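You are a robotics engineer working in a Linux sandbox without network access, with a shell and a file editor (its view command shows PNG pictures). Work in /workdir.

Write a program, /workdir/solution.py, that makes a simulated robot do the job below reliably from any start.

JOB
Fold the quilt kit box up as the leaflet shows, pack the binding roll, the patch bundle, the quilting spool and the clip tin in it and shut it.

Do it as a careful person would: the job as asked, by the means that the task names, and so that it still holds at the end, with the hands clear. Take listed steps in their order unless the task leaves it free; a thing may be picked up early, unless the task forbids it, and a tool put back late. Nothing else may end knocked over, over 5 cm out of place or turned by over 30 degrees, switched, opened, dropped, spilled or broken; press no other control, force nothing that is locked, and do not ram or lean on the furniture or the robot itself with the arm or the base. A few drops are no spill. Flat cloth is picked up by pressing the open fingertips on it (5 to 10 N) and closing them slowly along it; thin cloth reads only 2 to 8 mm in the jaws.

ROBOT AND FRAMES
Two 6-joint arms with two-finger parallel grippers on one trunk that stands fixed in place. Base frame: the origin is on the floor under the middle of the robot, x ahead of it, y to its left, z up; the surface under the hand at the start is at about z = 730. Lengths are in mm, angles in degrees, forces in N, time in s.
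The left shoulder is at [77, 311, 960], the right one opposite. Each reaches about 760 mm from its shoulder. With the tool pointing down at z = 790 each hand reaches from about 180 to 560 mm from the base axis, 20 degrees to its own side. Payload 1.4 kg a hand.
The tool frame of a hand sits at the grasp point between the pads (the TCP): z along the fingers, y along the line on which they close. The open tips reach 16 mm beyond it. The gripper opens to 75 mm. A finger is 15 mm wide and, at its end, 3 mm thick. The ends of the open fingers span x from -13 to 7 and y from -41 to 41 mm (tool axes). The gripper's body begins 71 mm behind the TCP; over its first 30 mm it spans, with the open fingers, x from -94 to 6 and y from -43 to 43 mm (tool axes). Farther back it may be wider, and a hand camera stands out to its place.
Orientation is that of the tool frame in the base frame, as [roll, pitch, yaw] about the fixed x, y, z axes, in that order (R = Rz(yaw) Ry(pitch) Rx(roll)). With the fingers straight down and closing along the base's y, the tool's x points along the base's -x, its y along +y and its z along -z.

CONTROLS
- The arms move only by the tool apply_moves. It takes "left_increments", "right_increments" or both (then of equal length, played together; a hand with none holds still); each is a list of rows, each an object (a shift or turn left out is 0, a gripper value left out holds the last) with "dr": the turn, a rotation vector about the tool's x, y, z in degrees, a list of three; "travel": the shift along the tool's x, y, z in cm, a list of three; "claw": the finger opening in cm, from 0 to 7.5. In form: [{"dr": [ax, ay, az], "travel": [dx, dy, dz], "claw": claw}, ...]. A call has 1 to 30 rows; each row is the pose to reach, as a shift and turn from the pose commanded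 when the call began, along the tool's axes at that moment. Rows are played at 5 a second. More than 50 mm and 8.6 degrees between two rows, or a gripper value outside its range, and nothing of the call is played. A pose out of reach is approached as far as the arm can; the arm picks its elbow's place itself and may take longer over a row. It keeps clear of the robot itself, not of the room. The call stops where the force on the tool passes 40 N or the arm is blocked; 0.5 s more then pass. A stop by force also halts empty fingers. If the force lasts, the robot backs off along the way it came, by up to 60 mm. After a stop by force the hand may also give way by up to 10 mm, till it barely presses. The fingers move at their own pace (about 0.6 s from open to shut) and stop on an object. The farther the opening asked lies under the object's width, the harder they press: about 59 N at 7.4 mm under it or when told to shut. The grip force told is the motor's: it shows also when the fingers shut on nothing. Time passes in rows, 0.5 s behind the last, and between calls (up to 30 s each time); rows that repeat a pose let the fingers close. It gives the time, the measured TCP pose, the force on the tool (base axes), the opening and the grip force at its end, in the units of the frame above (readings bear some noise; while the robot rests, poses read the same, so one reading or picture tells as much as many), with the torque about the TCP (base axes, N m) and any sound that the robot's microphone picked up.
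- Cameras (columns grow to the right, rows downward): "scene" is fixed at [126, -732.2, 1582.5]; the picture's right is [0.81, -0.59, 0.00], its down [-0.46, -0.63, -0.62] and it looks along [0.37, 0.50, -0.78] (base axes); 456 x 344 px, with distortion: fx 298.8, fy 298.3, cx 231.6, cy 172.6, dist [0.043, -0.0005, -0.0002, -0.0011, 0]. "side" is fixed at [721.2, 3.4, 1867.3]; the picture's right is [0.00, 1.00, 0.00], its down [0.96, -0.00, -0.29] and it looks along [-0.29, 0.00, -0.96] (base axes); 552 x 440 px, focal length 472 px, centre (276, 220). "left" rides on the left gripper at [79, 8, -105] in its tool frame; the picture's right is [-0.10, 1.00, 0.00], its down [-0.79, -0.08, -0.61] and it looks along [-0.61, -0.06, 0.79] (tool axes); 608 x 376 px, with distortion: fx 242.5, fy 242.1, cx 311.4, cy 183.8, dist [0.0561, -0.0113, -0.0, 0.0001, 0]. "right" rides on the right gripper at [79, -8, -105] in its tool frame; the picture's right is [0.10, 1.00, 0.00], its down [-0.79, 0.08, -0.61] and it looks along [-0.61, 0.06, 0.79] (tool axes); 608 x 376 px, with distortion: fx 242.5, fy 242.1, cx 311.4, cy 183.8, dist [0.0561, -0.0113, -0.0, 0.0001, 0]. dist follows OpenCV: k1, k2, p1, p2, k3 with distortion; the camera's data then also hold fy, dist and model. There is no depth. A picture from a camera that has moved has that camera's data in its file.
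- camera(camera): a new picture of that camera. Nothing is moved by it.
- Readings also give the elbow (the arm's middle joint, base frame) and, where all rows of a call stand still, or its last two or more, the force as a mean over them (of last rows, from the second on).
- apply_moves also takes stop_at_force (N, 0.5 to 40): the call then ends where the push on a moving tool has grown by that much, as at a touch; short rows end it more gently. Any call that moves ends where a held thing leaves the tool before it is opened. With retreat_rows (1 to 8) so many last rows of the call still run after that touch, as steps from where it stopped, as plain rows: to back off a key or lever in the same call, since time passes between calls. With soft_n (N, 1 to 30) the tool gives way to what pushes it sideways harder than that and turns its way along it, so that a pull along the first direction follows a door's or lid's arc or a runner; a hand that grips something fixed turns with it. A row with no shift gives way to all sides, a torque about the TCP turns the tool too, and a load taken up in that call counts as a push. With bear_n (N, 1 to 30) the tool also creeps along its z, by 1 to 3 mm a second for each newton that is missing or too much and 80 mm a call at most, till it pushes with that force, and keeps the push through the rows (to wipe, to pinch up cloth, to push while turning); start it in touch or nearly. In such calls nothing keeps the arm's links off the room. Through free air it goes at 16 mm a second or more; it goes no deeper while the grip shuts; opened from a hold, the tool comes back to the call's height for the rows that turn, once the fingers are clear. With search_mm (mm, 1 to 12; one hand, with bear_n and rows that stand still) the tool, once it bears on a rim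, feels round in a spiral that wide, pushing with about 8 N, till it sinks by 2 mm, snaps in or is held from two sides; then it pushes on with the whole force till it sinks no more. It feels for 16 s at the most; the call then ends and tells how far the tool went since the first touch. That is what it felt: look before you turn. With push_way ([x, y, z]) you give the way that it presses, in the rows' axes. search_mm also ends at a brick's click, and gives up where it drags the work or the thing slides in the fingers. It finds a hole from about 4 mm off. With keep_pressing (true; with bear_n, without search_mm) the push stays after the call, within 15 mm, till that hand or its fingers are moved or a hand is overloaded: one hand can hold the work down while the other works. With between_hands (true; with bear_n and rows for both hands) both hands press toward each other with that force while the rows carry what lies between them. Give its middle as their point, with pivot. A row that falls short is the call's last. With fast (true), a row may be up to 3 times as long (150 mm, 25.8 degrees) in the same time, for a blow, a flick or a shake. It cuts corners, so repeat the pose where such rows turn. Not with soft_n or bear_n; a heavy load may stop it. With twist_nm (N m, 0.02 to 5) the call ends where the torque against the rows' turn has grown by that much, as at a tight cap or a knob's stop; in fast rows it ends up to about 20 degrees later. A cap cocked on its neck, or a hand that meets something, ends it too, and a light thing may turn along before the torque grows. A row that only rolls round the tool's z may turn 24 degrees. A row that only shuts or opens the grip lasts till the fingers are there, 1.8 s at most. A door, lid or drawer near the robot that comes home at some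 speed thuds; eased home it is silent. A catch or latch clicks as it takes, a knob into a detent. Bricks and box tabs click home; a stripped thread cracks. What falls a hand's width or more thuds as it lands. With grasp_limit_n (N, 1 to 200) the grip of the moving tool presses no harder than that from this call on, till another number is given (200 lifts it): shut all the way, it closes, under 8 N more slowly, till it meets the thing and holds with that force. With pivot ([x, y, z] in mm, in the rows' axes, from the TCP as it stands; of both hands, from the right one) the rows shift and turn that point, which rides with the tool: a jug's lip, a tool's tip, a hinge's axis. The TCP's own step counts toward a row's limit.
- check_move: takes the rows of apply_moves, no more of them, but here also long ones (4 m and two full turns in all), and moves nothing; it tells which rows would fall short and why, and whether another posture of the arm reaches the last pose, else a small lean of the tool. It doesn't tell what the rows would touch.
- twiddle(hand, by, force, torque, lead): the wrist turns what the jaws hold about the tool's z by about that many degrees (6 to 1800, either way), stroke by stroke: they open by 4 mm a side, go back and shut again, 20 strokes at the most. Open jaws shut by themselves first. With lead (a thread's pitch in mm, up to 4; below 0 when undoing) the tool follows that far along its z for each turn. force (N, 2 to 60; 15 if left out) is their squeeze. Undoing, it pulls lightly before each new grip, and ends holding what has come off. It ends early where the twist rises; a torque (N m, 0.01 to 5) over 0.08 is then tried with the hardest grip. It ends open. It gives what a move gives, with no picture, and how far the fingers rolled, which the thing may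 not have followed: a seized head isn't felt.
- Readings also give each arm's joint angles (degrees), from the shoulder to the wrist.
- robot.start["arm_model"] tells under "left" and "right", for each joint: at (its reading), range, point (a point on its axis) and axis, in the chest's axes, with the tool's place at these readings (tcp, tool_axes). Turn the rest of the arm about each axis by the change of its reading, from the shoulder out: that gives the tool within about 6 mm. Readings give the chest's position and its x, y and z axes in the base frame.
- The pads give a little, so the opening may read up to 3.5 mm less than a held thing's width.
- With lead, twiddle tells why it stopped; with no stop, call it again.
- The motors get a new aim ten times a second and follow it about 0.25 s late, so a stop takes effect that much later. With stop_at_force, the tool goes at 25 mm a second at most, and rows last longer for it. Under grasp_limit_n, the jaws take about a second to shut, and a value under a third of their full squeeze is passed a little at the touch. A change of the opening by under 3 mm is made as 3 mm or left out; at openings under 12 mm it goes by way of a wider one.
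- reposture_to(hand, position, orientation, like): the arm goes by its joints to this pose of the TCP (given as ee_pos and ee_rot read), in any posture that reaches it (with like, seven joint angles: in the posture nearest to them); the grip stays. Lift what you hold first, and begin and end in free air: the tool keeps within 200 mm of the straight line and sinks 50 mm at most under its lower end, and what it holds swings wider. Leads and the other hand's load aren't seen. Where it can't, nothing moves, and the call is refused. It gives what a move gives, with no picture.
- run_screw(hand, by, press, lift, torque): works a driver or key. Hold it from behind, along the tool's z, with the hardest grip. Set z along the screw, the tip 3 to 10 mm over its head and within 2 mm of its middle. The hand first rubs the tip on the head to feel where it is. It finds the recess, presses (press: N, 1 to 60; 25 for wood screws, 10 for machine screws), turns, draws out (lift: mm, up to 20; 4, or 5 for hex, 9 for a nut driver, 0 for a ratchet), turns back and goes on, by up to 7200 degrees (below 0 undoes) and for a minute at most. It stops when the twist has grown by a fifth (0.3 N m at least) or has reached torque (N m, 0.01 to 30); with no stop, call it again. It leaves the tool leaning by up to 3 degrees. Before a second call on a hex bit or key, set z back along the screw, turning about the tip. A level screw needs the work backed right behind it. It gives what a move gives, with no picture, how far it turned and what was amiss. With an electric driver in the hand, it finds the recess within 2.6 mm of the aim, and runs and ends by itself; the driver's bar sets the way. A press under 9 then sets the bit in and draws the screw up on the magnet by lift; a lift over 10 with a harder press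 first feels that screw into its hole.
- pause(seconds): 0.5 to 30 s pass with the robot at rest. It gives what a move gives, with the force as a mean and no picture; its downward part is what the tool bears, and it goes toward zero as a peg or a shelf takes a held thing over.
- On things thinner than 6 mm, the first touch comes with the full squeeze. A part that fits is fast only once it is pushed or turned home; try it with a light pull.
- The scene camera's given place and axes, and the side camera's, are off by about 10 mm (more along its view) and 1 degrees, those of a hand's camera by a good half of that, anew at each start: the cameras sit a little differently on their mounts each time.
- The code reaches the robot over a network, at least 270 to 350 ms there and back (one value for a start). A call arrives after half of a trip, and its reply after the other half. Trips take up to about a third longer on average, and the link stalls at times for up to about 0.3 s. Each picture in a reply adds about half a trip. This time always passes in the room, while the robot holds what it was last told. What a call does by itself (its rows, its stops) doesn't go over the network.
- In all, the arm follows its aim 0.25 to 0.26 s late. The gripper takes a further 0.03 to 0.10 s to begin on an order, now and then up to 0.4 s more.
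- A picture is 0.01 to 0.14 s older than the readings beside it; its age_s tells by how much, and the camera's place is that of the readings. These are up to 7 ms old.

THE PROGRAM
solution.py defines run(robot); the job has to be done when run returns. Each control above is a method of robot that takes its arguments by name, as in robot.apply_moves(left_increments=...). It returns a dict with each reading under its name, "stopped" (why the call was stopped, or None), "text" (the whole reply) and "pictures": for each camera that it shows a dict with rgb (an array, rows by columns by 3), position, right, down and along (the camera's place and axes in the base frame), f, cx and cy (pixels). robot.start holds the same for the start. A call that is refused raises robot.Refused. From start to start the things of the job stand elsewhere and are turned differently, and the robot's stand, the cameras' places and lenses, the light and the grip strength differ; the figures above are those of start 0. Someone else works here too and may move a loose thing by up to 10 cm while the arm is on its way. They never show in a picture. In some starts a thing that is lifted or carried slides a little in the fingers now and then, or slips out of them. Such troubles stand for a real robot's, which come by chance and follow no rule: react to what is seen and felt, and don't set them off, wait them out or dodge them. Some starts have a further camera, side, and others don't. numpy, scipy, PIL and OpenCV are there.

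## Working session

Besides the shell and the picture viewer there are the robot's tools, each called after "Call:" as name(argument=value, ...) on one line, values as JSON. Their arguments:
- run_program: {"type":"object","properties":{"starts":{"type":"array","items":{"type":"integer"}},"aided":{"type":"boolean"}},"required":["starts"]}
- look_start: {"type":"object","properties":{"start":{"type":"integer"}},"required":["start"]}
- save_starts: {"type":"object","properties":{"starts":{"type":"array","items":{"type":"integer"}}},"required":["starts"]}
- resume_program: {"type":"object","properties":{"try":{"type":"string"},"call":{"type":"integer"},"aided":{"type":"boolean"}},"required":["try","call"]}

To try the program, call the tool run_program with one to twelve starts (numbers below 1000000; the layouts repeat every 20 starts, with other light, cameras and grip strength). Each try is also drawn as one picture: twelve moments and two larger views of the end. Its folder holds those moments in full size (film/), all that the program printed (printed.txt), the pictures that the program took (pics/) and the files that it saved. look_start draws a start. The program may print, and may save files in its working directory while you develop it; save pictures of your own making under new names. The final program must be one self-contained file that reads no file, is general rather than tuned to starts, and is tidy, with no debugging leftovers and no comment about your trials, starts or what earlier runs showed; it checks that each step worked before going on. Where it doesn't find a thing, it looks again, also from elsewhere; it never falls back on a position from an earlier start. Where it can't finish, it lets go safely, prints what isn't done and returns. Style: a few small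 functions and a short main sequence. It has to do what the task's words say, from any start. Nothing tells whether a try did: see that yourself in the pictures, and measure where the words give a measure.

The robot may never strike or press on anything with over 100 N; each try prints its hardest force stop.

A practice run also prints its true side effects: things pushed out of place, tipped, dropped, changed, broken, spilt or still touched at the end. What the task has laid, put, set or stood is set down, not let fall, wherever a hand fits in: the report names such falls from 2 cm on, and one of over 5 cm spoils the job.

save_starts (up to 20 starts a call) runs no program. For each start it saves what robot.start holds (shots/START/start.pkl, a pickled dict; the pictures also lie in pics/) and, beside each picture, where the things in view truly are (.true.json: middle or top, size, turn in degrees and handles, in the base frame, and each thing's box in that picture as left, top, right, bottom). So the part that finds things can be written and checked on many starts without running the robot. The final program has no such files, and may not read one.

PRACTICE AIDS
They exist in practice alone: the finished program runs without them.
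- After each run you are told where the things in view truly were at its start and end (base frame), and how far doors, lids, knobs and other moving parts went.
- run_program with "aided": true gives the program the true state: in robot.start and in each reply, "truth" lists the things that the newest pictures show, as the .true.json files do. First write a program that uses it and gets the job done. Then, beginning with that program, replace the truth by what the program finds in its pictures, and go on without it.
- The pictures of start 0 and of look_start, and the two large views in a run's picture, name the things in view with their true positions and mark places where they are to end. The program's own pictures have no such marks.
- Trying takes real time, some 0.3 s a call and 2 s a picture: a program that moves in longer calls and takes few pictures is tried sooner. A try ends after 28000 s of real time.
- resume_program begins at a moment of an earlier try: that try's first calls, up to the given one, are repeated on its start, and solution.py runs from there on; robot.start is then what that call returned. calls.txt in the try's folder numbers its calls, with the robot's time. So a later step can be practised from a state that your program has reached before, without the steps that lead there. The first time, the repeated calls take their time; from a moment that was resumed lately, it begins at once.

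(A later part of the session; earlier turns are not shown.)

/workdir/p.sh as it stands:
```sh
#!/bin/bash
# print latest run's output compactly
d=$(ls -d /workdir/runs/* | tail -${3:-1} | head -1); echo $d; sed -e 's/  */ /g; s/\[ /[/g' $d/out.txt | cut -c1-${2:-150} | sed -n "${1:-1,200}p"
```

```bash
cd /workdir && cat src/a_kin.py src/b_arm.py src/c_box.py
```

```text
import cv2
import numpy as np
from scipy.linalg import block_diag
from scipy.optimize import least_squares
from scipy.spatial.transform import Rotation

A = np.array
X, Y, Z = np.eye(3)
TABLE = 730.0
TIP = A([0, 0, 17.0])
DOWN = np.diag([-1.0, 1, -1])
WRIST = A([44, 0, 166.3])
SIGN = {'right': 1, 'left': -1}
LOW = A([-148, -88, 2, -88, 2, -118.0])
HIGH = A([173, 118, 175, 88, 178, 118.0])
STIFF = A([1.4, 1.4, 1.4, 0.22, 0.2, 0.2])
FLEX = A([0, 0, 0.11, 0.44, 0.44, 0.44])


def sin(a):
    return np.sin(np.radians(a))


def cos(a):
    return np.cos(np.radians(a))


def atan(y, x):
    return np.degrees(np.arctan2(y, x))


def norm(v):
    return np.linalg.norm(v, axis=-1)


def rot(v):
    """Rotation matrix of a rotation vector in degrees."""
    return cv2.Rodrigues(np.radians(A(v, float)))[0]


def unrot(R):
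    return np.degrees(Rotation.from_matrix(R).as_rotvec())


def heading(a):
    return A([cos(a), sin(a), 0])


def tool(yaw, tilt=0, toward=None):
    """Tool pointing down and turned by yaw, its tip then swung by tilt toward a heading."""
    toward = yaw if toward is None else toward
    return rot(-tilt * heading(toward + 90)) @ rot(yaw * Z) @ DOWN


def between(R0, R1, k):
    """Tool axes part of the way from R0 to R1, turning so that the wrist never passes its back side."""
    parts = []
    for R in (R0, R1):
        tilt = np.cross(-Z, R[:, 2])
        tilt *= atan(norm(tilt), -R[2, 2]) / max(norm(tilt), 1e-9)
        parts.append(np.r_[tilt, atan(*(rot(-tilt) @ R @ DOWN)[1::-1, 0])])
    v = parts[0] + (parts[1] - parts[0]) * k
    return rot(v[:3]) @ rot(v[3] * Z) @ DOWN


def shoulder(side):
    return A([60, -300.0 * SIGN[side], 960])


def chain(side, q):
    """Joint origins, joint axes, TCP and tool axes of an arm."""
    s, base = SIGN[side], shoulder(side)
    R = rot(s * q[0] * Z)
    p1 = base + 20 * R[:, 0]
    p2 = p1 + R @ rot(q[1] * Y) @ [0, 0, 264]
    p3 = p2 + R @ rot((q[1] + q[2]) * Y) @ [-60, 0, 245]
    R4 = R @ rot((q[1] + q[2] + q[3]) * Y)
    wrist = p3 + 74 * R4[:, 2]
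    T = R4 @ rot(s * (q[4] - 90) * X) @ rot(s * q[5] * Z)
    axes = A([s * Z, R[:, 1], R[:, 1], R[:, 1], s * R4[:, 0], s * T[:, 2]])
    return A([base, p1, p2, p3, wrist, wrist]), axes, wrist + T @ WRIST, T


def forward(side, q):
    return chain(side, q)[2:]


def inverse(side, p, T):
    """Joint angles for a TCP pose, and the least room left to full stretch or a joint's end."""
    s, w = SIGN[side], p - T @ WRIST - shoulder(side)
    a = atan(w[1], w[0])
    M = rot(-a * Z) @ T
    pitch = atan(M[0, 2], M[2, 2]) % 360
    r, h = np.hypot(w[0], w[1]) - 20 - 74 * sin(pitch), w[2] - 74 * cos(pitch)
    d, upper, fore = np.hypot(r, h), 264, np.hypot(60, 245)
    bend = np.degrees(np.arccos(np.clip((d * d - upper ** 2 - fore ** 2) / (2 * upper * fore), -1, 1)))
    q2 = atan(r, h) - atan(fore * sin(bend), upper + fore * cos(bend))
    q3 = bend + atan(60, 245)
    q5 = 90 - s * np.degrees(np.arcsin(np.clip(M[1, 2], -1, 1)))
    q = A([s * a, q2, q3, pitch - q2 - q3, q5, s * atan(M[1, 0], M[1, 1])])
    return q, min(upper + fore - d, (q - LOW).min(), (HIGH - q).min())


def gravity(side, q):
    """Torques that the arm's own weight puts on its joints."""
    points, axes, _, T = chain(side, q)
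    masses = ((1, 1.5, points[1:3].mean(0)), (2, 1.0, points[2:4].mean(0)), (3, 0.8, points[4]),
              (5, 0.8, points[4] + T @ [10, 0, 70]))
    return sum(-9.8e-3 * kg * np.cross(axes, at - points)[:, 2] * (np.arange(6) <= link) for link, kg, at in masses)


def drag(side, q):
    """How far friction lets each joint trail its command: rising (row 0) and falling (row 1)."""
    g2, g3 = abs(gravity(side, q)[1:3])
    return A([[0.3, 0.3 + 0.09 * g2, 0.1 + 0.15 * g3, 0.7, 0.8, 0.75],
              [0.3, 0.45 + 0.11 * g2, 0.15 + 0.2 * g3, 0.8, 0.8, 0.75]])


class Arm:
    """One arm, commanded by its joints so that friction, sag under a push and its errors are allowed for.

    The errors: six joint offsets, the shift and lean of its foot, the shift and turn of its camera.
    """

    def __init__(self, robot, side):
        self.robot, self.side = robot, side
        self.error, self.gain = np.zeros(17), np.ones((2, 6))
        self.read(robot.start)
        self.restart()

    def read(self, reply):
        side = self.side
        self.reply, self.opening = reply, reply[side + '_opening']
        self.squeeze = reply[side + '_gripper_force']
        q = np.delete(A(reply[side + '_joint angles']), 2)
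        points, axes, p, R = chain(side, q)
        seen = Rotation.from_euler('xyz', reply[side + '_ee_rot'], degrees=True).as_matrix()
        J = np.r_[np.radians(np.cross(axes, p - points)).T, axes.T, np.eye(6)]
        error = np.r_[reply[side + '_ee_pos'] - p, unrot(seen @ R.T), np.zeros(6)]
        self.q = q + np.linalg.lstsq(J, error, rcond=None)[0]

    def restart(self):
        """Make the place where the arm stands its commanded one."""
        p, R = forward(self.side, self.q)
        self.cmd, self.goal, self.lead, self.push = self.q, self.q, np.zeros(6), np.zeros(3)
        angles = Rotation.from_matrix(R).as_euler('xyz', degrees=True)
        try:
            self.read(self.robot.reposture_to(hand=self.side, position=p.tolist(), orientation=angles.tolist(),
                                              like=np.insert(self.q, 2, 0).tolist()))
        except self.robot.Refused:
            pass

    def place(self, q, at, error):
        p, R = forward(self.side, q + error[:6] + FLEX * gravity(self.side, q))
        foot, lean = shoulder(self.side), rot([*error[9:11], 0])
        return foot + error[6:9] + lean @ (p + R @ at - foot), lean @ R

    def pose(self, at=TIP, error=None):
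        """Where a point of the tool is, and the tool's axes."""
        return self.place(self.q - 0.07 * (self.cmd - self.q), at, self.error if error is None else error)

    def aim(self, at=TIP):
        """Where a point of the tool was last sent, and the tool's axes."""
        return self.place(self.goal, at, self.error)

    def solve(self, p, R, at=TIP):
        """Joint readings that bring a point of the tool to a place, and the room left to the joints' ends."""
        foot, lean = shoulder(self.side), rot([*self.error[9:11], 0])
        q = inverse(self.side, foot + (p - R @ at - foot - self.error[6:9]) @ lean, lean.T @ R)
        return q[0] - self.error[:6] - FLEX * gravity(self.side, q[0]), q[1]

    def lag(self, q, lead):
        d = drag(self.side, q) * self.gain
        return lead * np.where(lead > 0, d[0], d[1])

    def learn(self, moved):
        d = drag(self.side, self.q)
        for j in np.flatnonzero(moved):
            k = int(self.lead[j] < 0)
            seen = (self.cmd[j] - self.q[j]) * np.sign(self.lead[j]) / d[k, j]
            self.gain[k, j] += 0.5 * (np.clip(seen, 0.4, 1.8) - self.gain[k, j])

    def play(self, cmds, claws, **options):
        """Play joint commands, one or more rows each. False if the robot cut them short."""
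        rows, last = [], self.cmd
        for cmd, claw in zip(cmds, claws):
            (p0, R0), (p1, R1) = forward(self.side, last), forward(self.side, cmd)
            n = int(max(norm(p1 - p0) / 46, norm(unrot(R0.T @ R1)) / 7.8, abs(cmd - last).max() / 14)) + 1
            rows += [(last + (cmd - last) * (i + 1) / n, claw) for i in range(n)]
            last = cmd
        for i in range(0, len(rows), 30):
            p0, R0 = forward(self.side, self.cmd)
            steps = []
            for self.cmd, claw in rows[i:i + 30]:
                p, R = forward(self.side, self.cmd)
                steps.append({'dr': unrot(R0.T @ R).tolist(), 'travel': (R0.T @ (p - p0) / 10).tolist()})
                if claw is not None:
                    steps[-1]['claw'] = float(np.clip(claw, 0, 75)) / 10
            self.read(self.robot.apply_moves(**{self.side + '_increments': steps}, **options))
            note(self)
            if self.reply['stopped'] or 'out of reach' in self.reply['text']:
                self.restart()
                return False
        return True

    def move(self, *stops, at=TIP, claw=None, step=30, turn=6, hold=1, free=False, **options):
        """Lead a point of the tool through stops (place, axes, force to push with[, opening]).

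        A stop may leave out the force. With an opening, the fingers follow it and 'at' is a function of it.
        """
        width = self.opening
        point = at if callable(at) else lambda w: at
        (p0, R0), f0, start = self.aim(point(width)), self.push, self.q
        run, cmds, claws = np.zeros(6), [], []
        for p1, R1, *rest in stops:
            f1 = rest[0] + np.zeros(3) if rest else np.zeros(3)
            w1 = rest[1] if len(rest) > 1 else width
            swing = 2 * norm(unrot(R0.T @ between(R0, R1, 0.5)))
            n = int(max(norm(p1 - p0) / step, swing / turn, norm(f1 - f0) / 4, abs(w1 - width) / 8) - 0.01) + 1
            for k in np.arange(1, n + 1) / n:
                p, w = p0 + (p1 - p0) * k, width + (w1 - width) * k
                q, room = self.solve(p, between(R0, R1, k), point(w))
                if room < 1 and k == 1: print('REACH', self.side, p, q, room)
                points, axes = chain(self.side, q + self.error[:6])[:2]
                torque = np.cross(axes, p - points) @ (f0 + (f1 - f0) * k) / 1000
                d = q - self.goal
                run = np.where(run * d > 0, run + d, d)
                self.lead, self.goal = np.clip(self.lead + d / 0.15, -1, 1), q
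                cmds.append(np.clip(q + 0.93 * self.lag(q, self.lead) + torque / STIFF, LOW + 0.5, HIGH - 0.5))
                claws.append(w if len(rest) > 1 else claw)
            p0, R0, f0, width = p1, R1, f1, w1
        self.push = f0
        done = self.play(cmds + cmds[-1:] * hold, claws + claws[-1:] * hold, **options)
        if done and free:
            self.learn((abs(run) > 0.6) & (abs(self.q - start) > 0.2) & (abs(self.lead) > 0.9))
        return done

    def bear(self, p, R, *opening, at=TIP, most=12, more=0, **options):
        """Go to a stop against a load, and take what the tool falls short by as a change of that load."""
        done = self.move((p, R, self.push + more, *opening), at=at, **options)
        here = self.pose(at(self.opening) if callable(at) else at)[0]
        points, axes = chain(self.side, self.q + self.error[:6])[:2]
        J = np.cross(axes, here - points)
        push = self.push + 0.7 * np.linalg.solve(np.radians(J.T) @ (J / STIFF[:, None]) / 1000 + 0.3 * np.eye(3), p - here)
        self.push = push * min(1, most / max(norm(push), 1))
        return done

    def settle(self, within=1.0):
        """In free air, work off what friction has left of the last move."""
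        for _ in range(3):
            (p, R), (p1, R1) = self.pose(), self.aim()
            if norm(p - p1) < within and norm(unrot(R.T @ R1)) < within:
                return
            error, start = self.goal - self.q, self.q
            way, off = np.sign(error), abs(error) > [0.05, 0.06, 0.06, 0.12, 0.15, 0.3]
            lag = abs(self.lag(self.goal, way))
            lead = np.maximum(0.8 * lag, np.minimum((self.cmd - self.q) * way, 1.5 * lag) - 0.25 * abs(error))
            cmd, self.lead = np.where(off, self.goal + way * lead, self.cmd), np.where(off, way, self.lead)
            self.play([(self.cmd + cmd) / 2, cmd, cmd], [None] * 3)
            self.learn(off & ((self.q - start) * way > 0.12))

    def grip(self, width, force=200):
        self.play([self.cmd] * 2, [width] * 2, grasp_limit_n=float(force))

    def picture(self):
        return Picture(self.robot.camera(camera=self.side)['pictures'][self.side], *forward(self.side, self.q))


# The blank lying flat, y toward its front wall: each panel's parent, a point of its crease, its outward way.
CARD = 3.0
CREASES = {'front': ('base', 84.2 * Y, Y), 'top': ('front', 134.2 * Y, Y), 'inner': ('top', 140.9 * Y, Y),
           'back': ('base', -84.2 * Y, -Y), 'lid': ('back', -134.3 * Y, -Y), 'tuck': ('lid', -294 * Y, -Y)}
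SHAPES = {'base': [(93.5, -84.2), (93.5, 84.2)], 'front': [(94, 84.2), (94, 134.2)],
          'top': [(91.3, 134.2), (91.3, 140.9)], 'inner': [(90.9, 140.9), (87.7, 187.8)],
          'back': [(93.5, -134.3), (93.5, -84.2)], 'lid': [(88.9, -294), (88.9, -134.3)],
          'tuck': [(73.2, -337.7), (85.2, -294)]}
SHAPES = {name: A(half + [(-x, y) for x, y in half[::-1]]) for name, half in SHAPES.items()}
for mark, sign in (('-', -1), ('+', 1)):
    CREASES['side' + mark] = ('base', 93.5 * sign * X, sign * X)
    CREASES['front ear' + mark] = ('side' + mark, A([118 * sign, 80.8, 0]), Y)
    CREASES['back ear' + mark] = ('side' + mark, A([118 * sign, -80.8, 0]), -Y)
    CREASES['wing' + mark] = ('lid', A([88.9 * sign, -230, 0]), sign * X)
    for name, shape in {'side': [(93.5, -80.8), (144, -80.8), (144, 80.8), (93.5, 80.8)],
                        'front ear': [(96.7, 80.8), (142.5, 80.8), (142, 120), (131.7, 139.5), (96.7, 139.5)],
                        'back ear': [(96.7, -140.3), (132.3, -140.3), (142, -120.8), (142.5, -80.8), (96.7, -80.8)],
                        'wing': [(88.9, -288.7), (131.5, -272.5), (131.5, -187.7), (115, -159.7), (103, -148),
                                 (88.9, -142)]}.items():
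        SHAPES[name + mark] = A(shape)[::sign] * [sign, 1]


def rim(shape, gap=7):
    """Points along a panel's outline, each with the outline's direction."""
    points = []
    for a, b in zip(shape, np.roll(shape, -1, 0)):
        n = int(norm(b - a) / gap)
        points += [[*(a + (b - a) * (i + 0.5) / n), 0, *((b - a) / norm(b - a)), 0] for i in range(n)]
    return A(points)


RIMS = {name: rim(shape) for name, shape in SHAPES.items()}
RIMS['inner'][:, 1] += 3.5 * (RIMS['inner'][:, 1] > 187) * (abs(abs(RIMS['inner'][:, 0]) - 51.5) < 16.5)


class Box:
    """Place of the box and the angles of its creases."""

    def __init__(self, centre, yaw, angles=np.zeros(len(CREASES))):
        self.centre, self.yaw, self.angle = A([centre[0], centre[1], TABLE]), yaw, dict(zip(CREASES, angles))

    def way(self, v):
        return rot(self.yaw * Z) @ v

    def __call__(self, x, y, z):
        return self.centre + self.way([x, y, z])

    def frames(self, **angles):
        """For each panel, the rotation and shift that take the flat blank's middle plane into the room."""
        frames = {'base': (rot(self.yaw * Z), self.centre + CARD / 2 * Z)}
        for name, (parent, point, out) in CREASES.items():
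            (R, p), fold = frames[parent], rot(A([out[1], -out[0], 0]) * angles.get(name, self.angle[name]))
            frames[name] = R @ fold, p + R @ (point - fold @ point)
        return frames

    def rims(self, eye):
        """The outlines of the faces turned toward an eye, and steps along them that keep the card on the left."""
        points, steps = [], []
        for name, (R, p) in self.frames().items():
            face = np.sign((eye - p) @ R[:, 2])
            points.append(p + (RIMS[name][:, :3] + face * CARD / 2 * Z) @ R.T)
            steps.append(face * RIMS[name][:, 3:] @ R.T)
        return np.vstack(points), np.vstack(steps)

    def covers(self, eye, points):
        """Which lines of sight from an eye through these points meet a panel."""
        met = np.zeros(len(points), bool)
        for name, (R, p) in self.frames().items():
            e, rays, shape = (eye - p) @ R, (points - eye) @ R, SHAPES[name]
            k = (np.sign(e[2]) * CARD / 2 - e[2]) / (rays[:, 2] + 1e-9)
            d, edge = (e + k[:, None] * rays)[:, None, :2] - shape, np.roll(shape, -1, 0) - shape
            met |= (edge[:, 0] * d[..., 1] > edge[:, 1] * d[..., 0]).all(1) & (k > 0)
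        return met
```

```bash
cd /workdir && cat src/d_fold.py src/e_walls.py src/x_dev.py
```

```text
WIDTH = {'side': 50.5, 'wing': 42.6, 'tuck': 43.7, 'inner': 46.9}


class Failed(Exception):
    """A step that could not be done."""


class Crease:
    """Tool poses about a crease that lies on the table: one finger inside it, the other beyond its flap."""

    def __init__(self, box, flap, along, hand):
        _, point, out = CREASES[flap]
        self.out, self.hand = box.way(out), hand
        self.axis = np.cross(self.out, Z)
        self.point = box(*point) + CARD * Z + along * self.axis
        self.width = WIDTH[flap.strip('+-')]

    def axes(self, roll):
        y = self.hand * self.out
        return rot(self.axis * roll) @ np.c_[np.cross(Z, y), y, -Z]

    def inner_tip(self, opening):
        return TIP - self.hand * opening / 2 * Y

    def outer_tip(self, opening):
        return TIP + self.hand * opening / 2 * Y

    def spot(self, angle, r):
        """A point on the flap's outer face when it stands at an angle."""
        return self.point - CARD / 2 * Z + rot(self.axis * angle) @ (r * self.out - CARD / 2 * Z)

    def most_roll(self, arm, p, at, most):
        return next((roll for roll in range(most, 10, -2) if arm.solve(p, self.axes(roll), at)[1] > 3), 10)


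def travel(arm, p, R, over=90, at=TIP, **options):
    """Go up, across and to the place above a point."""
    p0, R0 = arm.aim(at)
    up = max(TABLE + over - p0[2], 0) * Z
    arm.move((p0 + up, R0), (A([p[0], p[1], max(TABLE + over, p[2])]), R), at=at, step=45, turn=7.5,
             free=True, **options)


def park(arm):
    travel(arm, A([260, -430 * SIGN[arm.side], 930]), tool(0), 170)


def survey(world, arm, views, wide=False):
    """Look at the box from several sides, which also shows how the arm and its camera are off."""
    good = 0
    for place, R in views:
        p = world.box(*place)
        p[0] = np.clip(p[0], 290, 440)
        travel(arm, p, R, 110, claw=75)
        good += world.look(arm, wide and not good)
    if good < 2:
        raise Failed('the box is not to be seen')


def aim_at(world, arm, flap, along, hand):
    """Hover over a crease with open fingers, and look till the box is found where the hand expects it."""
    for _ in range(4):
        c = Crease(world.box, flap, along, hand)
        travel(arm, c.point, c.axes(-3), 70, c.inner_tip(c.width + 11), claw=c.width + 11, grasp_limit_n=200)
        world.loosen()
        if not world.look(arm):
            find_again(world, arm)
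        elif norm(Crease(world.box, flap, along, hand).point - c.point) < 20:
            return Crease(world.box, flap, along, hand)
    raise Failed('the box does not stay in sight')


def find_again(world, arm):
    for place in ((-110, 0, 200), (-60, -90 * SIGN[arm.side], 200)):
        travel(arm, world.box(*place), tool(0), claw=75)
        if world.look(arm, True):
            return
    raise Failed('the box is not to be seen')


def pinch(arm, c, force):
    """Press one fingertip on a flap's root and close the other on its edge."""
    wide, root = c.width + 11, c.point - 4 * c.out
    arm.move((root + 8 * Z, c.axes(-3)), at=c.inner_tip(wide), step=20, free=True)
    arm.settle()
    arm.move((root, c.axes(-3)), (root, c.axes(-3), -18 * Z), at=c.inner_tip(wide), step=3)
    arm.move((root, c.axes(-3), -18 * Z - 2 * c.out), at=c.inner_tip(c.width), claw=c.width - 24, hold=6,
             grasp_limit_n=force)
    state(arm, 'pinch', c.inner_tip(arm.opening))


def tip_up(arm, c, most):
    """Roll the hand about the pinched flap's root, and let the flap go."""
    wide, root, push = c.width + 11, c.point - 4 * c.out, arm.push
    for roll in np.linspace(0, c.most_roll(arm, root, c.inner_tip(arm.opening), most), 4)[1:]:
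        if arm.squeeze < 2 or not arm.move((root, c.axes(roll), push), at=c.inner_tip(arm.opening), turn=3, hold=0):
            break
    state(arm, f'roll {roll:.0f}', c.inner_tip(arm.opening))
    arm.move((root, arm.aim()[1], push / 3, wide), (root + 10 * Z, c.axes(0), 0, wide), at=c.inner_tip, hold=0,
             grasp_limit_n=200)


def clamp(arm, c, angle):
    """Shut on a half raised flap, rising so that its edge stays put on the pad."""
    deep, root = c.width * sin(angle) - 5, c.point - 2 * c.out + 4 * Z
    wide = c.width * cos(angle) + 10
    arm.move((root + 8 * Z, c.axes(0), 0, wide), at=c.inner_tip, step=20, free=True)
    arm.settle()
    arm.move((root, c.axes(0), 0, wide), (root, c.axes(0), 0, wide - 8),
             *[(root + (c.width * sin(a) - deep - 4) * Z, c.axes(0), -1 * Z, deep * cos(a) / sin(a))
               for a in np.linspace(angle + 6, 90, 8)], at=c.inner_tip, hold=4, grasp_limit_n=60)
    state(arm, f'clamp {angle:.0f}')
    return 1 < arm.opening < 6


def overbend(arm, c):
    """Bend a flap held by its faces so far that it springs back to about upright."""
    hinge = c.point - CARD / 2 * Z
    depth = (arm.pose()[0] - hinge)[2]
    at = TIP + depth * Z
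    arm.move((hinge + Z, c.axes(0)), at=at, step=15, turn=3)
    state(arm, 'dragged', at)
    roll = c.most_roll(arm, hinge, at, 54)
    arm.move((hinge, c.axes(15), -3 * Z), (hinge, c.axes(roll), -4 * Z), at=at, turn=4)
    state(arm, f'bend {roll}', at)
    p, R = arm.aim(c.outer_tip(3))
    low = A([p[0], p[1], TABLE + 13])
    arm.move((p, R, -7 * Z, 6), (low, R, -15 * Z, 12), at=c.outer_tip, step=4, hold=2)
    state(arm, 'push', c.outer_tip(arm.opening))
    arm.move((p, R, -3 * Z, 16), (c.spot(100, depth), c.axes(10), -1 * Z, 16),
             (c.spot(80, depth), c.axes(0), 0, 26), (c.spot(80, depth) + 45 * Z, c.axes(0), 0, 26), at=c.outer_tip, hold=0)
    state(arm, 'done')


def lift_flap(world, arm, flap, along, hand, goal):
    """Tip a flap up stroke by stroke till it rests at an angle. Leaves the hand above it."""
    for _ in range(8):
        c = aim_at(world, arm, flap, along, hand)
        angle = world.box.angle[flap]
        if angle > goal:
            return c
        pinch(arm, c, 14 if angle > 5 else 10)
        tip_up(arm, c, 48 if angle > 5 else 28)
        world.expect(flap, angle + 12)
    raise Failed(f'the {flap} does not come up')


def raise_flap(world, arm, flap, along, hand, goal=None):
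    for _ in range(3):
        c = lift_flap(world, arm, flap, along, hand, 35)
        if clamp(arm, c, world.box.angle[flap]):
            world.loosen(to=goal)
            overbend(arm, Crease(world.box, flap, along, hand))
            world.expect(flap, 80)
            return
    raise Failed(f'the {flap} could not be gripped')


def slant(arm, points, toward, least, yaw=None):
    """Tool axes with the tip swung toward a heading, by as little as it takes to reach all the points."""
    yaw = toward - 90 * SIGN[arm.side] if yaw is None else yaw
    tilt = next((t for t in range(least, 50, 3) if min(arm.solve(p, tool(yaw, t, toward))[1] for p in points) > 12), 50)
    print('slant', tilt)
    return tool(yaw, tilt, toward)


def hold(arm, p, R, force=16):
    """Press on the card with the shut fingers."""
    travel(arm, p, R, claw=0, grasp_limit_n=30)
    arm.move((p + 7 * Z, R), step=25, free=True)
    arm.settle(2)
    arm.move((p, R), (p, R, -force * Z), step=4)
    state(arm, 'hold')


def let_go(arm, up=90):
    p, R = arm.aim()
    arm.move((p, R), (p + up * Z, R), hold=0)


def fold_ear(world, arm, ear, most, toward, least, yaw=None):
    """Sweep an ear round with the shut fingers, rising so that it does not scrape on the floor of the box."""
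    box, (side, point, out) = world.box, CREASES[ear]
    end, hand, stops = out[1], np.sign(point[0]), []
    middle = 95 + 18 * cos(box.angle[side])
    for a in [-40, *range(-15, most + 1, 15)]:
        r = 46 - max(a, 0) / 25
        stops.append((box(hand * (middle - r * sin(a)), end * (82 + r * cos(max(a, 0))), np.interp(a, [0, 60, 75, 120], [13, 24, 24, 13])),
                      box.way([-hand * cos(a), -end * sin(a), 0]) * np.clip(a / 60 + 0.3, 0, 1.5)))
    R = slant(arm, [p for p, _ in stops], toward, least, yaw)
    travel(arm, stops[0][0], R, claw=0, grasp_limit_n=30)
    arm.move((stops[0][0], R), step=20, free=True)
    arm.settle(2)
    for i in range(1, len(stops), 3):
        arm.move(*[(p, R, push) for p, push in stops[i:i + 3]], hold=0)
        state(arm, ear)
    arm.move((stops[-4][0], R), (stops[-4][0] + 60 * Z, R))
    state(arm, 'up')
    world.expect(ear, 0.58 * (most - 13))


def straddle(arm, box):
    """Press one finger on the floor of the box, with the other just outside the far side."""
    p, R = box(43, -45, CARD), rot(box.way(20 * X)) @ tool(box.yaw + 90)
    at = lambda opening: TIP + opening / 2 * Y
    travel(arm, p, R, 80, at(75), claw=75, grasp_limit_n=200)
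    R = rot(box.way(-3 * Y)) @ R
    arm.move((p + 7 * Z, R), at=at, step=25, free=True)
    arm.settle(2)
    arm.move((p, R), (p, R, -20 * Z), at=at, step=4)
    state(arm, 'straddle', at(75))
    return lambda opening: arm.move((p, R, -20 * Z, opening), at=at)


def lead(arm, box, x, R, path, at):
    """Push along a path across the front wall: rows of y, z, the change of the load, and the opening."""
    for y, z, more_y, more_z, opening in path:
        arm.bear(box(x, y, z), R, opening, at=at, more=box.way([0, more_y, more_z]), most=16, hold=0, step=12)
        print('  want', (y, z), 'push', arm.push, end=' ')
        state(arm, '', at(arm.opening))


def roll_front(world, squeeze):
    """Push the front wall up and the inner wall over it, with both sides held upright."""
    arm, box, x = world.left, world.box, -55
    R, at = slant(arm, [box(x, 110, 70)], -80, 35), lambda opening: TIP - 2 * Y
    edge = 141 + 47 * cos(box.angle['inner'])
    travel(arm, box(x, edge + 8, 8), R, claw=0, grasp_limit_n=60)
    arm.move((box(x, edge + 8, 8), R), at=at, step=20, free=True)
    arm.settle()
    state(arm, 'start', at(0))
    lead(arm, box, x, R, [(edge - 9, 8, -1, 0.5, 0), (166, 17, -1.5, 0.5, 0), (160, 27, -0.5, 0, 0), (149, 42, 0, -0.5, 0),
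                          (131, 58, 0, -0.5, 0), (110, 70, 1, -1.2, 0)], at)
    R, at = rot(box.way(-35 * Y)) @ rot(box.way(-25 * X)) @ tool(box.yaw - 90), lambda opening: TIP + opening / 2 * Y
    lead(arm, box, x, R, [(104, 72, 0, 0, 0), (100, 73, 0, 0, 75), (84, 76, 0.3, -1.3, 75)], at)
    squeeze(54)
    state(world.right, 'squeezed', TIP + 27 * Y)
    lead(arm, box, x, R, [(62, 71, 0, -1.5, 75), (60, 70, 0, 0, 48), (52, 62, 1, -2, 48), (51, 52, 1, -2, 48), (53, 44, 1, -1, 48)], at)


def lock_front(world):
    """Pinch the inner wall against the front wall till its tabs are in their slots."""
    arm, box, x = world.right, world.box, 55
    R, at = tool(box.yaw), lambda opening: TIP - opening / 2 * Y
    arm.move((*arm.aim(TIP + 27 * Y), 0, 70), at=lambda opening: TIP + opening / 2 * Y)
    let_go(arm, 80)
    travel(arm, box(x, 55, 85), R, at=at(48), claw=48, grasp_limit_n=200)
    arm.move((box(x, 55, 60), R), at=at, free=True)
    arm.settle()
    state(arm, 'over', at(48))
    lead(arm, box, x, R, [(55, 44, 0, -4, 44), (59, 35, 0, -3, 32), (65, 28, 0, 0, 22), (71, 24, 0, 2, 15)], at)
    arm.grip(0)
    state(arm, 'shut')


import pickle,base64
np.set_printoptions(precision=1,suppress=True,linewidth=170)
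LOG=[];TRUTH={}
NAMES={'front wall':'front','wall top':'top','inner wall':'inner','back wall':'back','lid':'lid','lid flap':'tuck'}
for a_,b_ in (('right','-'),('left','+')): NAMES.update({a_+' side':'side'+b_,a_+' front ear':'front ear'+b_,a_+' back ear':'back ear'+b_,a_+' lid wing':'wing'+b_})
def take(o):
    for t in o.get('truth') or []: TRUTH[NAMES.get(t['name'][14:],t['name']) if t['name'].startswith('quilt kit box') else t['name']]=dict(t,time=o.get('clock',0))
def note(arm):
    o=arm.reply;take(o);LOG.append(dict(side=arm.side,cmd=arm.cmd,goal=arm.goal,o={k:v for k,v in o.items() if k!='pictures'}))
    ex=[l[:150] for l in o['text'].split('\n') if not l.startswith(('clock','left_','right_','chest','left joints','right joints','stops so far'))]
    if ex: print('!',CALLS[0],arm.side,ex)
def true_box():
    t=TRUTH['quilt kit box'];b=Box(t['centre'],t['yaw']%360-180);ys=[b.yaw]
    for k in CREASES:
        if k in TRUTH:
            e=TRUTH[k];b.angle[k]=e['now']
            if e['time']==t['time'] and k in('side+','side-','front','back','top','inner','lid','tuck'): ys.append((atan(e['axis'][1],e['axis'][0])-b.yaw+45)%90-45+b.yaw)
    b.yaw=np.mean(ys);return b
SAID={}
def angles():
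    ch=[k for k in CREASES if k in TRUTH and abs(TRUTH[k]['now']-SAID.get(k,0))>1.5]
    for k in ch: SAID[k]=TRUTH[k]['now']
    return ' '.join(f"{k}={SAID[k]:.0f}" for k in ch)
W=[None];CALLS=[0];DRIFT=[None]
def drift():
    if 'quilt kit box' not in TRUTH: return ''
    b=true_box();return A([*(b.centre[:2]-W[0].x[:2]),b.yaw-W[0].x[2]])-(0 if DRIFT[0] is None else DRIFT[0])
def state(arm,msg='',at=TIP):
    b=W[0].box;Q=rot(-b.yaw*Z)
    print(CALLS[0],msg,arm.side[0],Q@(arm.pose(at)[0]-b.centre),'F',(Q@arm.reply[arm.side+'_force']).round(),'w',arm.opening,'g',round(arm.squeeze),angles(),'d',drift(),TRUTH.get('quilt kit box',{}).get('tilt') or '')
def overlay(w,arm,pic,x,name):
    im=cv2.resize(pic.rgb.clip(0,255).astype('u1')[...,::-1],None,fx=2,fy=2,interpolation=cv2.INTER_CUBIC);e,a=w.camera(arm,pic,x)
    for u,v in pic.outline(Box(x[:2],x[2],x[3:17]),e,a,1.5)[1]: cv2.circle(im,(int(2*u+1),int(2*v+1)),2,(0,0,255),-1)
    cv2.imwrite(name,im)
def seen(w,arm,pic,r):
    if r is None: print(CALLS[0],'look',arm.side[0],'none');overlay(w,arm,pic,w.x,f'v{CALLS[0]:03d}.jpg');return
    overlay(w,arm,pic,r[0],f'v{CALLS[0]:03d}.jpg')
    off=' '.join(f"{k}={a:.0f}({TRUTH[k]['now']:.0f})" for k,a in zip(CREASES,r[0][3:17]) if k in TRUTH and abs(a-TRUTH[k]['now'])>3)
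    old=w.x;w.x=r[0];d=drift();w.x=old
    print(CALLS[0],'look',arm.side[0],int(r[2]),int(r[3]),r[0][:3],'moved',r[0][:3]-old[:3],'d',d,off)
def zero():
    if 'quilt kit box' in TRUTH: DRIFT[0]=None;DRIFT[0]=drift()
def mark(w,name):
    print('MARK',name,CALLS[0]);pickle.dump(dict(x=w.x,P=w.P,g=(w.right.gain,w.left.gain),call=CALLS[0],drift=DRIFT[0],extra=getattr(w,'extra',None)),open(f'ck_{name}.pkl','wb'))
def load(w,blob):
    d=pickle.loads(base64.b64decode(blob));w.x,w.P=d['x'],d['P'];w.right.gain,w.left.gain=d['g'];CALLS[0]+=d['call'];DRIFT[0]=d['drift'];w.extra=d.get('extra')
    w.right.error,w.left.error=w.x[17:34],w.x[34:51]
class Counting:
    def __init__(s,r): s.r=r;s.start=r.start;s.Refused=r.Refused
    def __getattr__(s,k):
        def f(**kw):
            CALLS[0]+=1;o=getattr(s.r,k)(**kw);take(o);return o
        return f
def run(robot):
    import sys
    out=sys.stdout;sys.stdout=open('out.txt','w');take(robot.start)
    try:
        W[0]=w=World(Counting(robot))
        if BLOB: load(w,BLOB)
        main(w)
    finally: pickle.dump(LOG,open('log.pkl','wb'));sys.stdout.close();sys.stdout=out
```

```bash
cd /workdir && cat src/c_eye.py src/c_world.py; ./p.sh 1,90 190; ls runs/046_start16 runs/046_start16/film
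```

```text
class Picture:
    """A hand camera's picture without distortion, and how that camera is said to sit on its tool."""

    def __init__(self, data, p, R):
        self.focal, self.middle = A([data['f'], data.get('fy', data['f'])]), A([data['cx'], data['cy']]) - 0.5
        K = np.c_[np.diag([*self.focal, 1])[:, :2], [*self.middle, 1]]
        self.rgb = cv2.undistort(np.asarray(data['rgb'], np.uint8), K, A(data.get('dist', [0.0] * 5))).astype('f4')
        self.axes = Rotation.from_matrix(R.T @ np.c_[data['right'], data['down'], data['along']]).as_matrix()
        self.lens = (A(data['position']) - p) @ R

    def pixels(self, points, eye, axes):
        v = (points - eye) @ axes
        return v[..., :2] / np.maximum(v[..., 2:], 1) * self.focal + self.middle

    def colours(self, pixels):
        return cv2.remap(self.rgb, pixels.astype('f4'), None, cv2.INTER_LINEAR)

    def kinds(self, pixels):
        """1 where pixels show card, -1 where they show the table."""
        r, g, b = np.moveaxis(self.colours(pixels), -1, 0)
        return 1 * ((abs(g - r) < 0.14 * r) & (b > 0.7 * r) & (r > 80)) - ((g > 1.2 * r) & (g > 1.04 * b) & (g > 25))

    def edges(self, pixels, normals, reach):
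        """How far along its normal from each pixel the card ends, and whether it does within reach."""
        s = np.arange(-reach - 4, reach + 4.1, 0.5)
        line = self.colours(pixels[:, None] + normals[:, None] * s[:, None])
        red, inner, outer, s = line[..., 0], line[:, :-16], line[:, 16:], s[8:-8]
        drop = red[:, 6:-10] - red[:, 10:-6]
        fits = (abs(inner[..., 1] / (inner[..., 0] + 1) - 1) < 0.14) & (inner[..., 2] > 0.7 * inner[..., 0])
        fits &= (drop > 0.2 * inner[..., 0]) & (inner[..., 0] > 60) & (outer[..., 1] > 0)
        if reach > 3:
            fits &= (outer[..., 1] * inner[..., 0] > 1.2 * outer[..., 0] * inner[..., 1])
        score = drop * fits * (1 - 0.4 * abs(s) / reach)
        best, rows = score.argmax(1), np.arange(len(pixels))
        near = np.clip(best[:, None] + np.arange(-3, 4), 0, len(s) - 1)
        weight = drop[rows[:, None], near].clip(0.01) ** 2
        return (weight * s[near]).sum(1) / weight.sum(1), (score[rows, best] > 0) & (abs(s[best]) < reach)

    def outline(self, box, eye, axes, gap):
        """The box's rim points with no card just beyond them: their numbers, pixels and outward normals."""
        points, steps = box.rims(eye)
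        pixels = self.pixels(points, eye, axes)
        along = self.pixels(points + steps, eye, axes) - pixels
        normals = along[:, ::-1] * [-1, 1] / (norm(along)[:, None] + 1e-9)
        free = ((points - eye) @ axes[:, 2] > 40) & (abs(pixels - self.middle) < self.middle).all(1)
        free &= ~box.covers(eye, points + normals @ axes[:, :2].T * gap)
        return np.flatnonzero(free), pixels[free], normals[free]

    def agreement(self, box, eye, axes):
        """How many outline points the picture bears out, and how many it denies."""
        _, pixels, normals = self.outline(box, eye, axes, 8)
        if not len(pixels):
            return 0, 0
        inside, outside = self.kinds(pixels[:, None] + normals[:, None] * A([[-3], [3]])).T
        return ((inside > 0) & (outside < 0)).sum(), (inside < 0).sum()

    def search(self, box, eye, axes, turns):
        """The place and turn, out of all on the table, at which the box's outline covers most card."""
        corner, cell = box.centre[:2] - 520, 4
        grid = np.dstack([*np.mgrid[:260, :260] * cell + corner[:, None, None], np.full((260, 260), TABLE + CARD)])
        seen = self.kinds(self.pixels(grid, eye, axes)).astype('f4')
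        best = -np.inf, None
        for turn in turns:
            shape = np.zeros((200, 200), 'u1')
            for name, (R, p) in Box(box.centre, box.yaw + turn, list(box.angle.values())).frames().items():
                points = p + np.c_[SHAPES[name], SHAPES[name][:, 0] * 0] @ R.T
                points += (points - eye) * (points[:, 2:] - TABLE - CARD) / (eye[2] - points[:, 2:])
                cv2.fillPoly(shape, [np.round((points - box.centre)[:, 1::-1] / cell + 100).astype('i4')], 1)
            wide = cv2.dilate(shape, np.ones((9, 9), 'u1'))
            band = wide - cv2.erode(shape, np.ones((9, 9), 'u1'))
            score = cv2.matchTemplate(np.pad(seen, 25), (2.0 * shape - 1).astype('f4') * band, cv2.TM_CCORR)
            at = A(np.unravel_index(score.argmax(), score.shape))
            best = max(best, (score.max(), [*(corner + (at + 75) * cell), box.yaw + turn]))
        return best[1]

    def fingertip(self, pixel):
        """The end of the dark finger that points up near a pixel, where it shows against the card."""
        u, v = np.round(pixel).astype(int)
        red = self.rgb[v - 45:v + 45, u - 40:u + 41, 0]
        finger = np.percentile(red[-8:], 10)
        count, labels, stats, _ = cv2.connectedComponentsWithStats((red < 1.45 * finger + 8).astype('u1'), connectivity=4)
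        label = np.bincount(labels[-1], minlength=count + 1)[1:].argmax() + 1
        top = stats[min(label, count - 1), cv2.CC_STAT_TOP]
        columns = np.flatnonzero(labels[top] == label)
        if not (6 < top < 75 and 0 < len(columns) < 7 and 8 < columns.mean() < 72):
            return None
        left = int(columns.mean()) - 7
        patch = red[top - 5:top + 6, left:left + 16]
        ground = np.median(patch[:3])
        if patch[:3].min() < max(0.85 * ground, 2.2 * finger) or patch[:, [0, -1]].min() < 0.75 * ground:
            return None
        dark = ((ground - patch) / (ground - finger)).clip(0, 1)
        dark[dark < 0.15] = 0
        middle = dark[4:9].sum(0) @ np.arange(16) / dark[4:9].sum()
        height = dark[:, int(middle):int(middle) + 2].max(1).sum()
        return A([u - 40 + left + middle, v - 45 + top + 5.5 - height])

    def fingertips(self, opening):
        """The ends of the wide open fingers in the tool's frame, each with its pixel."""
        ends = [A([5.6, way * 39.6, 16]) for way in (-1, 1) if opening > 74.4]
        pairs = [(end, self.fingertip(self.pixels(end, self.lens, self.axes))) for end in ends]
        return [pair for pair in pairs if pair[1] is not None]


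ARM_DOUBT = A([0.6, 0.8, 0.6, 2.2, 1.5, 2.5, 8, 4, 4, 0.2, 0.5, 5, 4, 7, 0.4, 0.4, 0.4])
SHAKE = A([0.7, 0.7, 0.7, 0.12, 0.12, 0.12])
PARTS = {'right': slice(17, 34), 'left': slice(34, 51)}


class World:
    """One running estimate of the box's place, its creases' angles and the errors of both arms and their cameras."""

    def __init__(self, robot):
        self.robot, self.right, self.left = robot, Arm(robot, 'right'), Arm(robot, 'left')
        self.x = np.r_[420.0, -190, -12, np.zeros(48)]
        self.P = np.diag(np.r_[100, 100, 30, np.full(14, 0.1), ARM_DOUBT, ARM_DOUBT] ** 2)

    @property
    def box(self):
        return Box(self.x[:2], self.x[2], self.x[3:17])

    def expect(self, crease, angle, doubt=10):
        i = 3 + list(CREASES).index(crease)
        self.x[i], self.P[i], self.P[:, i] = angle, 0, 0
        self.P[i, i] = doubt ** 2

    def loosen(self, mm=8, to=None):
        """Allow for the box having slid, or having been led to a new place."""
        self.P[:3, :3] += np.diag([mm, mm, mm / 4]) ** 2
        if to:
            self.x[:3] = *to.centre[:2], to.yaw

    def camera(self, arm, picture, x):
        error = x[PARTS[arm.side]]
        eye, R = arm.pose(picture.lens + error[11:14], error)
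        shake = x[51:] if len(x) > 51 else np.zeros(6)
        return eye + shake[:3], rot(shake[3:]) @ R @ rot(error[14:]) @ picture.axes

    def fit(self, arm, picture, start, P, reaches):
        """The estimate that best joins what was known with the edges and fingertips in a picture."""
        prior, tips = np.r_[start, np.zeros(6)], picture.fingertips(arm.opening)
        x, known = prior, np.linalg.inv(block_diag(P, np.diag(SHAKE ** 2)))
        for reach in reaches:
            eye, axes = self.camera(arm, picture, x)
            index, pixels, normals = picture.outline(Box(x[:2], x[2], x[3:17]), eye, axes, 8 if reach > 3 else 1.5)
            if len(index) < 20:
                return None
            shift, found = picture.edges(pixels, normals, reach)
            index, edges, normals = index[found], (pixels + shift[:, None] * normals)[found], normals[found]

            def misses(x):
                mount = x[PARTS[arm.side]][11:]
                points = Box(x[:2], x[2], x[3:17]).rims(eye)[0][index]
                off = picture.pixels(points, *self.camera(arm, picture, x)) - edges
                ends = [picture.pixels(p, picture.lens + mount[:3], rot(mount[3:]) @ picture.axes) - uv for p, uv in tips]
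                return np.concatenate([(off * normals).sum(1), *ends])

            miss, J, scale = misses(x), np.zeros((len(edges) + 2 * len(tips), 57)), max(reach / 4, 0.8)
            for i in np.r_[:17, PARTS[arm.side], 51:57]:
                J[:, i] = (misses(x + 0.01 * np.eye(57)[i]) - miss) / 0.01
            step, weight = np.zeros(57), np.full(len(miss), 0.3 / scale ** 2)
            for _ in range(6):
                information = known + J.T * weight @ J
                step = np.linalg.solve(information, known @ (prior - x) - J.T * weight @ miss)
                weight = 1 / (scale ** 2 + (miss + J @ step) ** 2)
            x = x + step
        borne, denied = picture.agreement(Box(x[:2], x[2], x[3:17]), *self.camera(arm, picture, x))
        return x[:51], np.linalg.inv(information)[:51, :51], borne, denied

    def look(self, arm, wide=False):
        """Bring the estimate up to date with a picture from a hand. False where it doesn't show the box."""
        picture = arm.picture()
        for anew in (False, True)[wide:]:
            x, P = self.x.copy(), self.P.copy()
            if anew:
                x[:3] = picture.search(self.box, *self.camera(arm, picture, x), range(-48, 49, 4))
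                P[:3, :3] += np.diag([40, 40, 10]) ** 2
            result = self.fit(arm, picture, x, P, (36, 20, 10, 5, 3, 3))
            seen(self, arm, picture, result)
            if result and result[2] >= 30 and result[3] < 0.2 * result[2]:
                self.x, self.P = result[:2]
                self.right.error, self.left.error = self.x[PARTS['right']], self.x[PARTS['left']]
                return True
        return False
/workdir/runs/046_start16
204 straddle r [43.5 -45.7 4.5] F [0. -0. 22.] w 74.5 g 0 inner=24 side-=71 front ear-=67 back ear-=75 side+=69 front ear+=66 back ear+=67 d [-9.6 2.5 -0.4] 
slant 35
209 start l [-56.5 192.3 7.5] F [-2. -0. -4.] w 0.0 g 11 d [-9.6 2.5 -0.4] 
 want (np.float64(174.50756330218408), 8) push [0.1 -3.4 -1.3] 210 l [-55.1 182. 8.4] F [-5. 8. 5.] w 0.0 g 10 d [-9.6 2.5 -0.4] 
 want (166, 17) push [0.1 -7.8 -1.8] 211 l [-56.2 180.4 10.7] F [-0. 11. -2.] w 0.0 g 11 inner=29 d [-9.6 2.5 -0.3] 
 want (160, 27) push [0.1 -6.6 -1.2] 212 l [-54.5 152.6 30. ] F [0. 5. -2.] w 0.0 g 11 front=6 top=10 inner=49 d [-9.6 1.5 -0.3] 
 want (149, 42) push [-0.2 -5.5 -0.1] 213 l [-54.4 148.6 37.4] F [0. 6. -6.] w 0.0 g 11 front=12 d [-9.6 1.5 -0.3] 
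 want (131, 58) push [-0.4 -5. 0. ] 214 l [-54.2 130.2 56.5] F [-1. 4. -4.] w 0.0 g 11 front=31 top=12 inner=52 d [-9.6 1.5 -0.3] 
 want (110, 70) push [-0.4 -4. -1.5] 215 l [-54.9 108.9 72.1] F [-6. 9. 3.] w 0.0 g 11 front=53 top=10 inner=46 side-=68 front ear-=72 front ear+=72 d [-9.6 1.5 -0.3] 
 want (104, 72) push [-0.3 -3.2 -1.6] 216 l [-55.9 95.3 76.9] F [-0. 1. 5.] w 0.0 g 11 front=73 top=7 inner=37 front ear-=82 front ear+=82 d [-10.6 1.5 -0.3] 
 want (100, 73) push [-1.9 -2.3 -4. ] 217 l [-40.5 85.4 104.3] F [3. 3. 10.] w 74.5 g 0 front=88 top=1 inner=25 front ear-=89 front ear+=89 d [-10.6 1.5 0.2] 
 want (84, 76) push [-2.8 -2.2 -7.9] 218 l [-40.5 76.8 104.3] F [1. 11. 13.] w 74.1 g 0 front=96 front ear-=110 front ear+=106 d [-10.6 1.5 0.2] 
219 squeezed r [46.4 -46.6 4.4] F [5. 0. 16.] w 53.8 g 2 front=92 front ear-=99 side+=83 d [-10.6 1.5 0.2] 
! 220 left ["left hand out of reach, approached as far as the arm can: row 1 (row 1: the arm would meet the robot's body; short by 24.0 mm and 4.0 degrees)"]
 want (62, 71) push [3.2 -6.1 -7. ] 221 l [-39.8 82.9 103.9] F [-1. 1. 3.] w 74.9 g 0 front ear-=95 front ear+=90 d [-10.6 1.5 0.2] 
 want (60, 70) push [1.9 -4.5 -6.2] 222 l [-51.6 51.2 74.6] F [-5. 11. 8.] w 48.4 g 0 top=13 inner=54 side-=70 front ear-=163 front ear+=94 d [-9.6 1.5 -0.3] 
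 want (52, 62) push [1.1 -2.3 -7.6] 223 l [-54. 45.6 63.7] F [-3. 8. 8.] w 48.4 g 1 top=20 inner=72 side-=65 front ear-=172 front ear+=95 d [-9.6 1.5 -0.3] 
 want (51, 52) push [-0.1 0.1 -8. ] 224 l [-53.9 48. 47.7] F [-1. 6. 9.] w 48.8 g 1 inner=109 side-=48 front ear+=91 d [-9.6 1.5 -0.3] 
 want (53, 44) push [-1.1 2.1 -8.1] 225 l [-52.9 48.6 44.6] F [0. -3. 10.] w 48.8 g 1 inner=116 side-=44 front ear-=170 d [-9.6 1.5 -0.3] 
MARK rolled 225
234 over r [55.4 55.3 61. ] F [-3. -2. 1.] w 48.4 g 0 front=90 top=18 inner=122 side-=40 front ear-=172 side+=86 front ear+=90 d [-9.6 1.5 -0.3] 
 want (55, 44) push [0.1 0.2 -2.4] 235 r [52. 52.9 37.6] F [1. 0. 3.] w 45.2 g 0 d [-9.6 1.5 -0.3] 
 want (59, 35) push [0. 0.4 -4.5] 236 r [54.8 57.2 31.7] F [-1. 0. 5.] w 32.4 g 0 d [-9.6 1.5 -0.3] 
 want (65, 28) push [0.1 0.8 -5.1] 237 r [54.4 62.2 29.9] F [-2. -1. 7.] w 23.0 g 10 inner=127 d [-9.6 2.5 0.2] 
 want (71, 24) push [0.4 1.1 -4.7] 238 r [53.6 69. 29.7] F [-7. -5. 8.] w 16.4 g 14 top=32 d [-9.6 2.5 -0.3] 
239 shut r [53.7 80.7 28.5] F [-7. -3. 6.] w 8.2 g 40 top=54 inner=125 side+=87 d [-9.6 1.5 -0.3] 
244 end r [61. 79. 112.] F [-1. -0. -2.] w 30.0 g 0 front=50 top=27 inner=75 side-=59 front ear-=106 side+=78 front ear+=77 d [-14.6 2.5 2.5] 
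MARK locked 244
runs/046_start16:
calls.txt
ck_locked.pkl
ck_rolled.pkl
film
film.png
log.pkl
out.txt
pics
printed.txt
solution.py

runs/046_start16/film:
00_297s.png
01_314s.png
02_330s.png
03_330s.png
04_348s.png
05_368s.png
06_389s.png
07_411s.png
08_421s.png
09_421s.png
10_442s.png
11_450s.png
```

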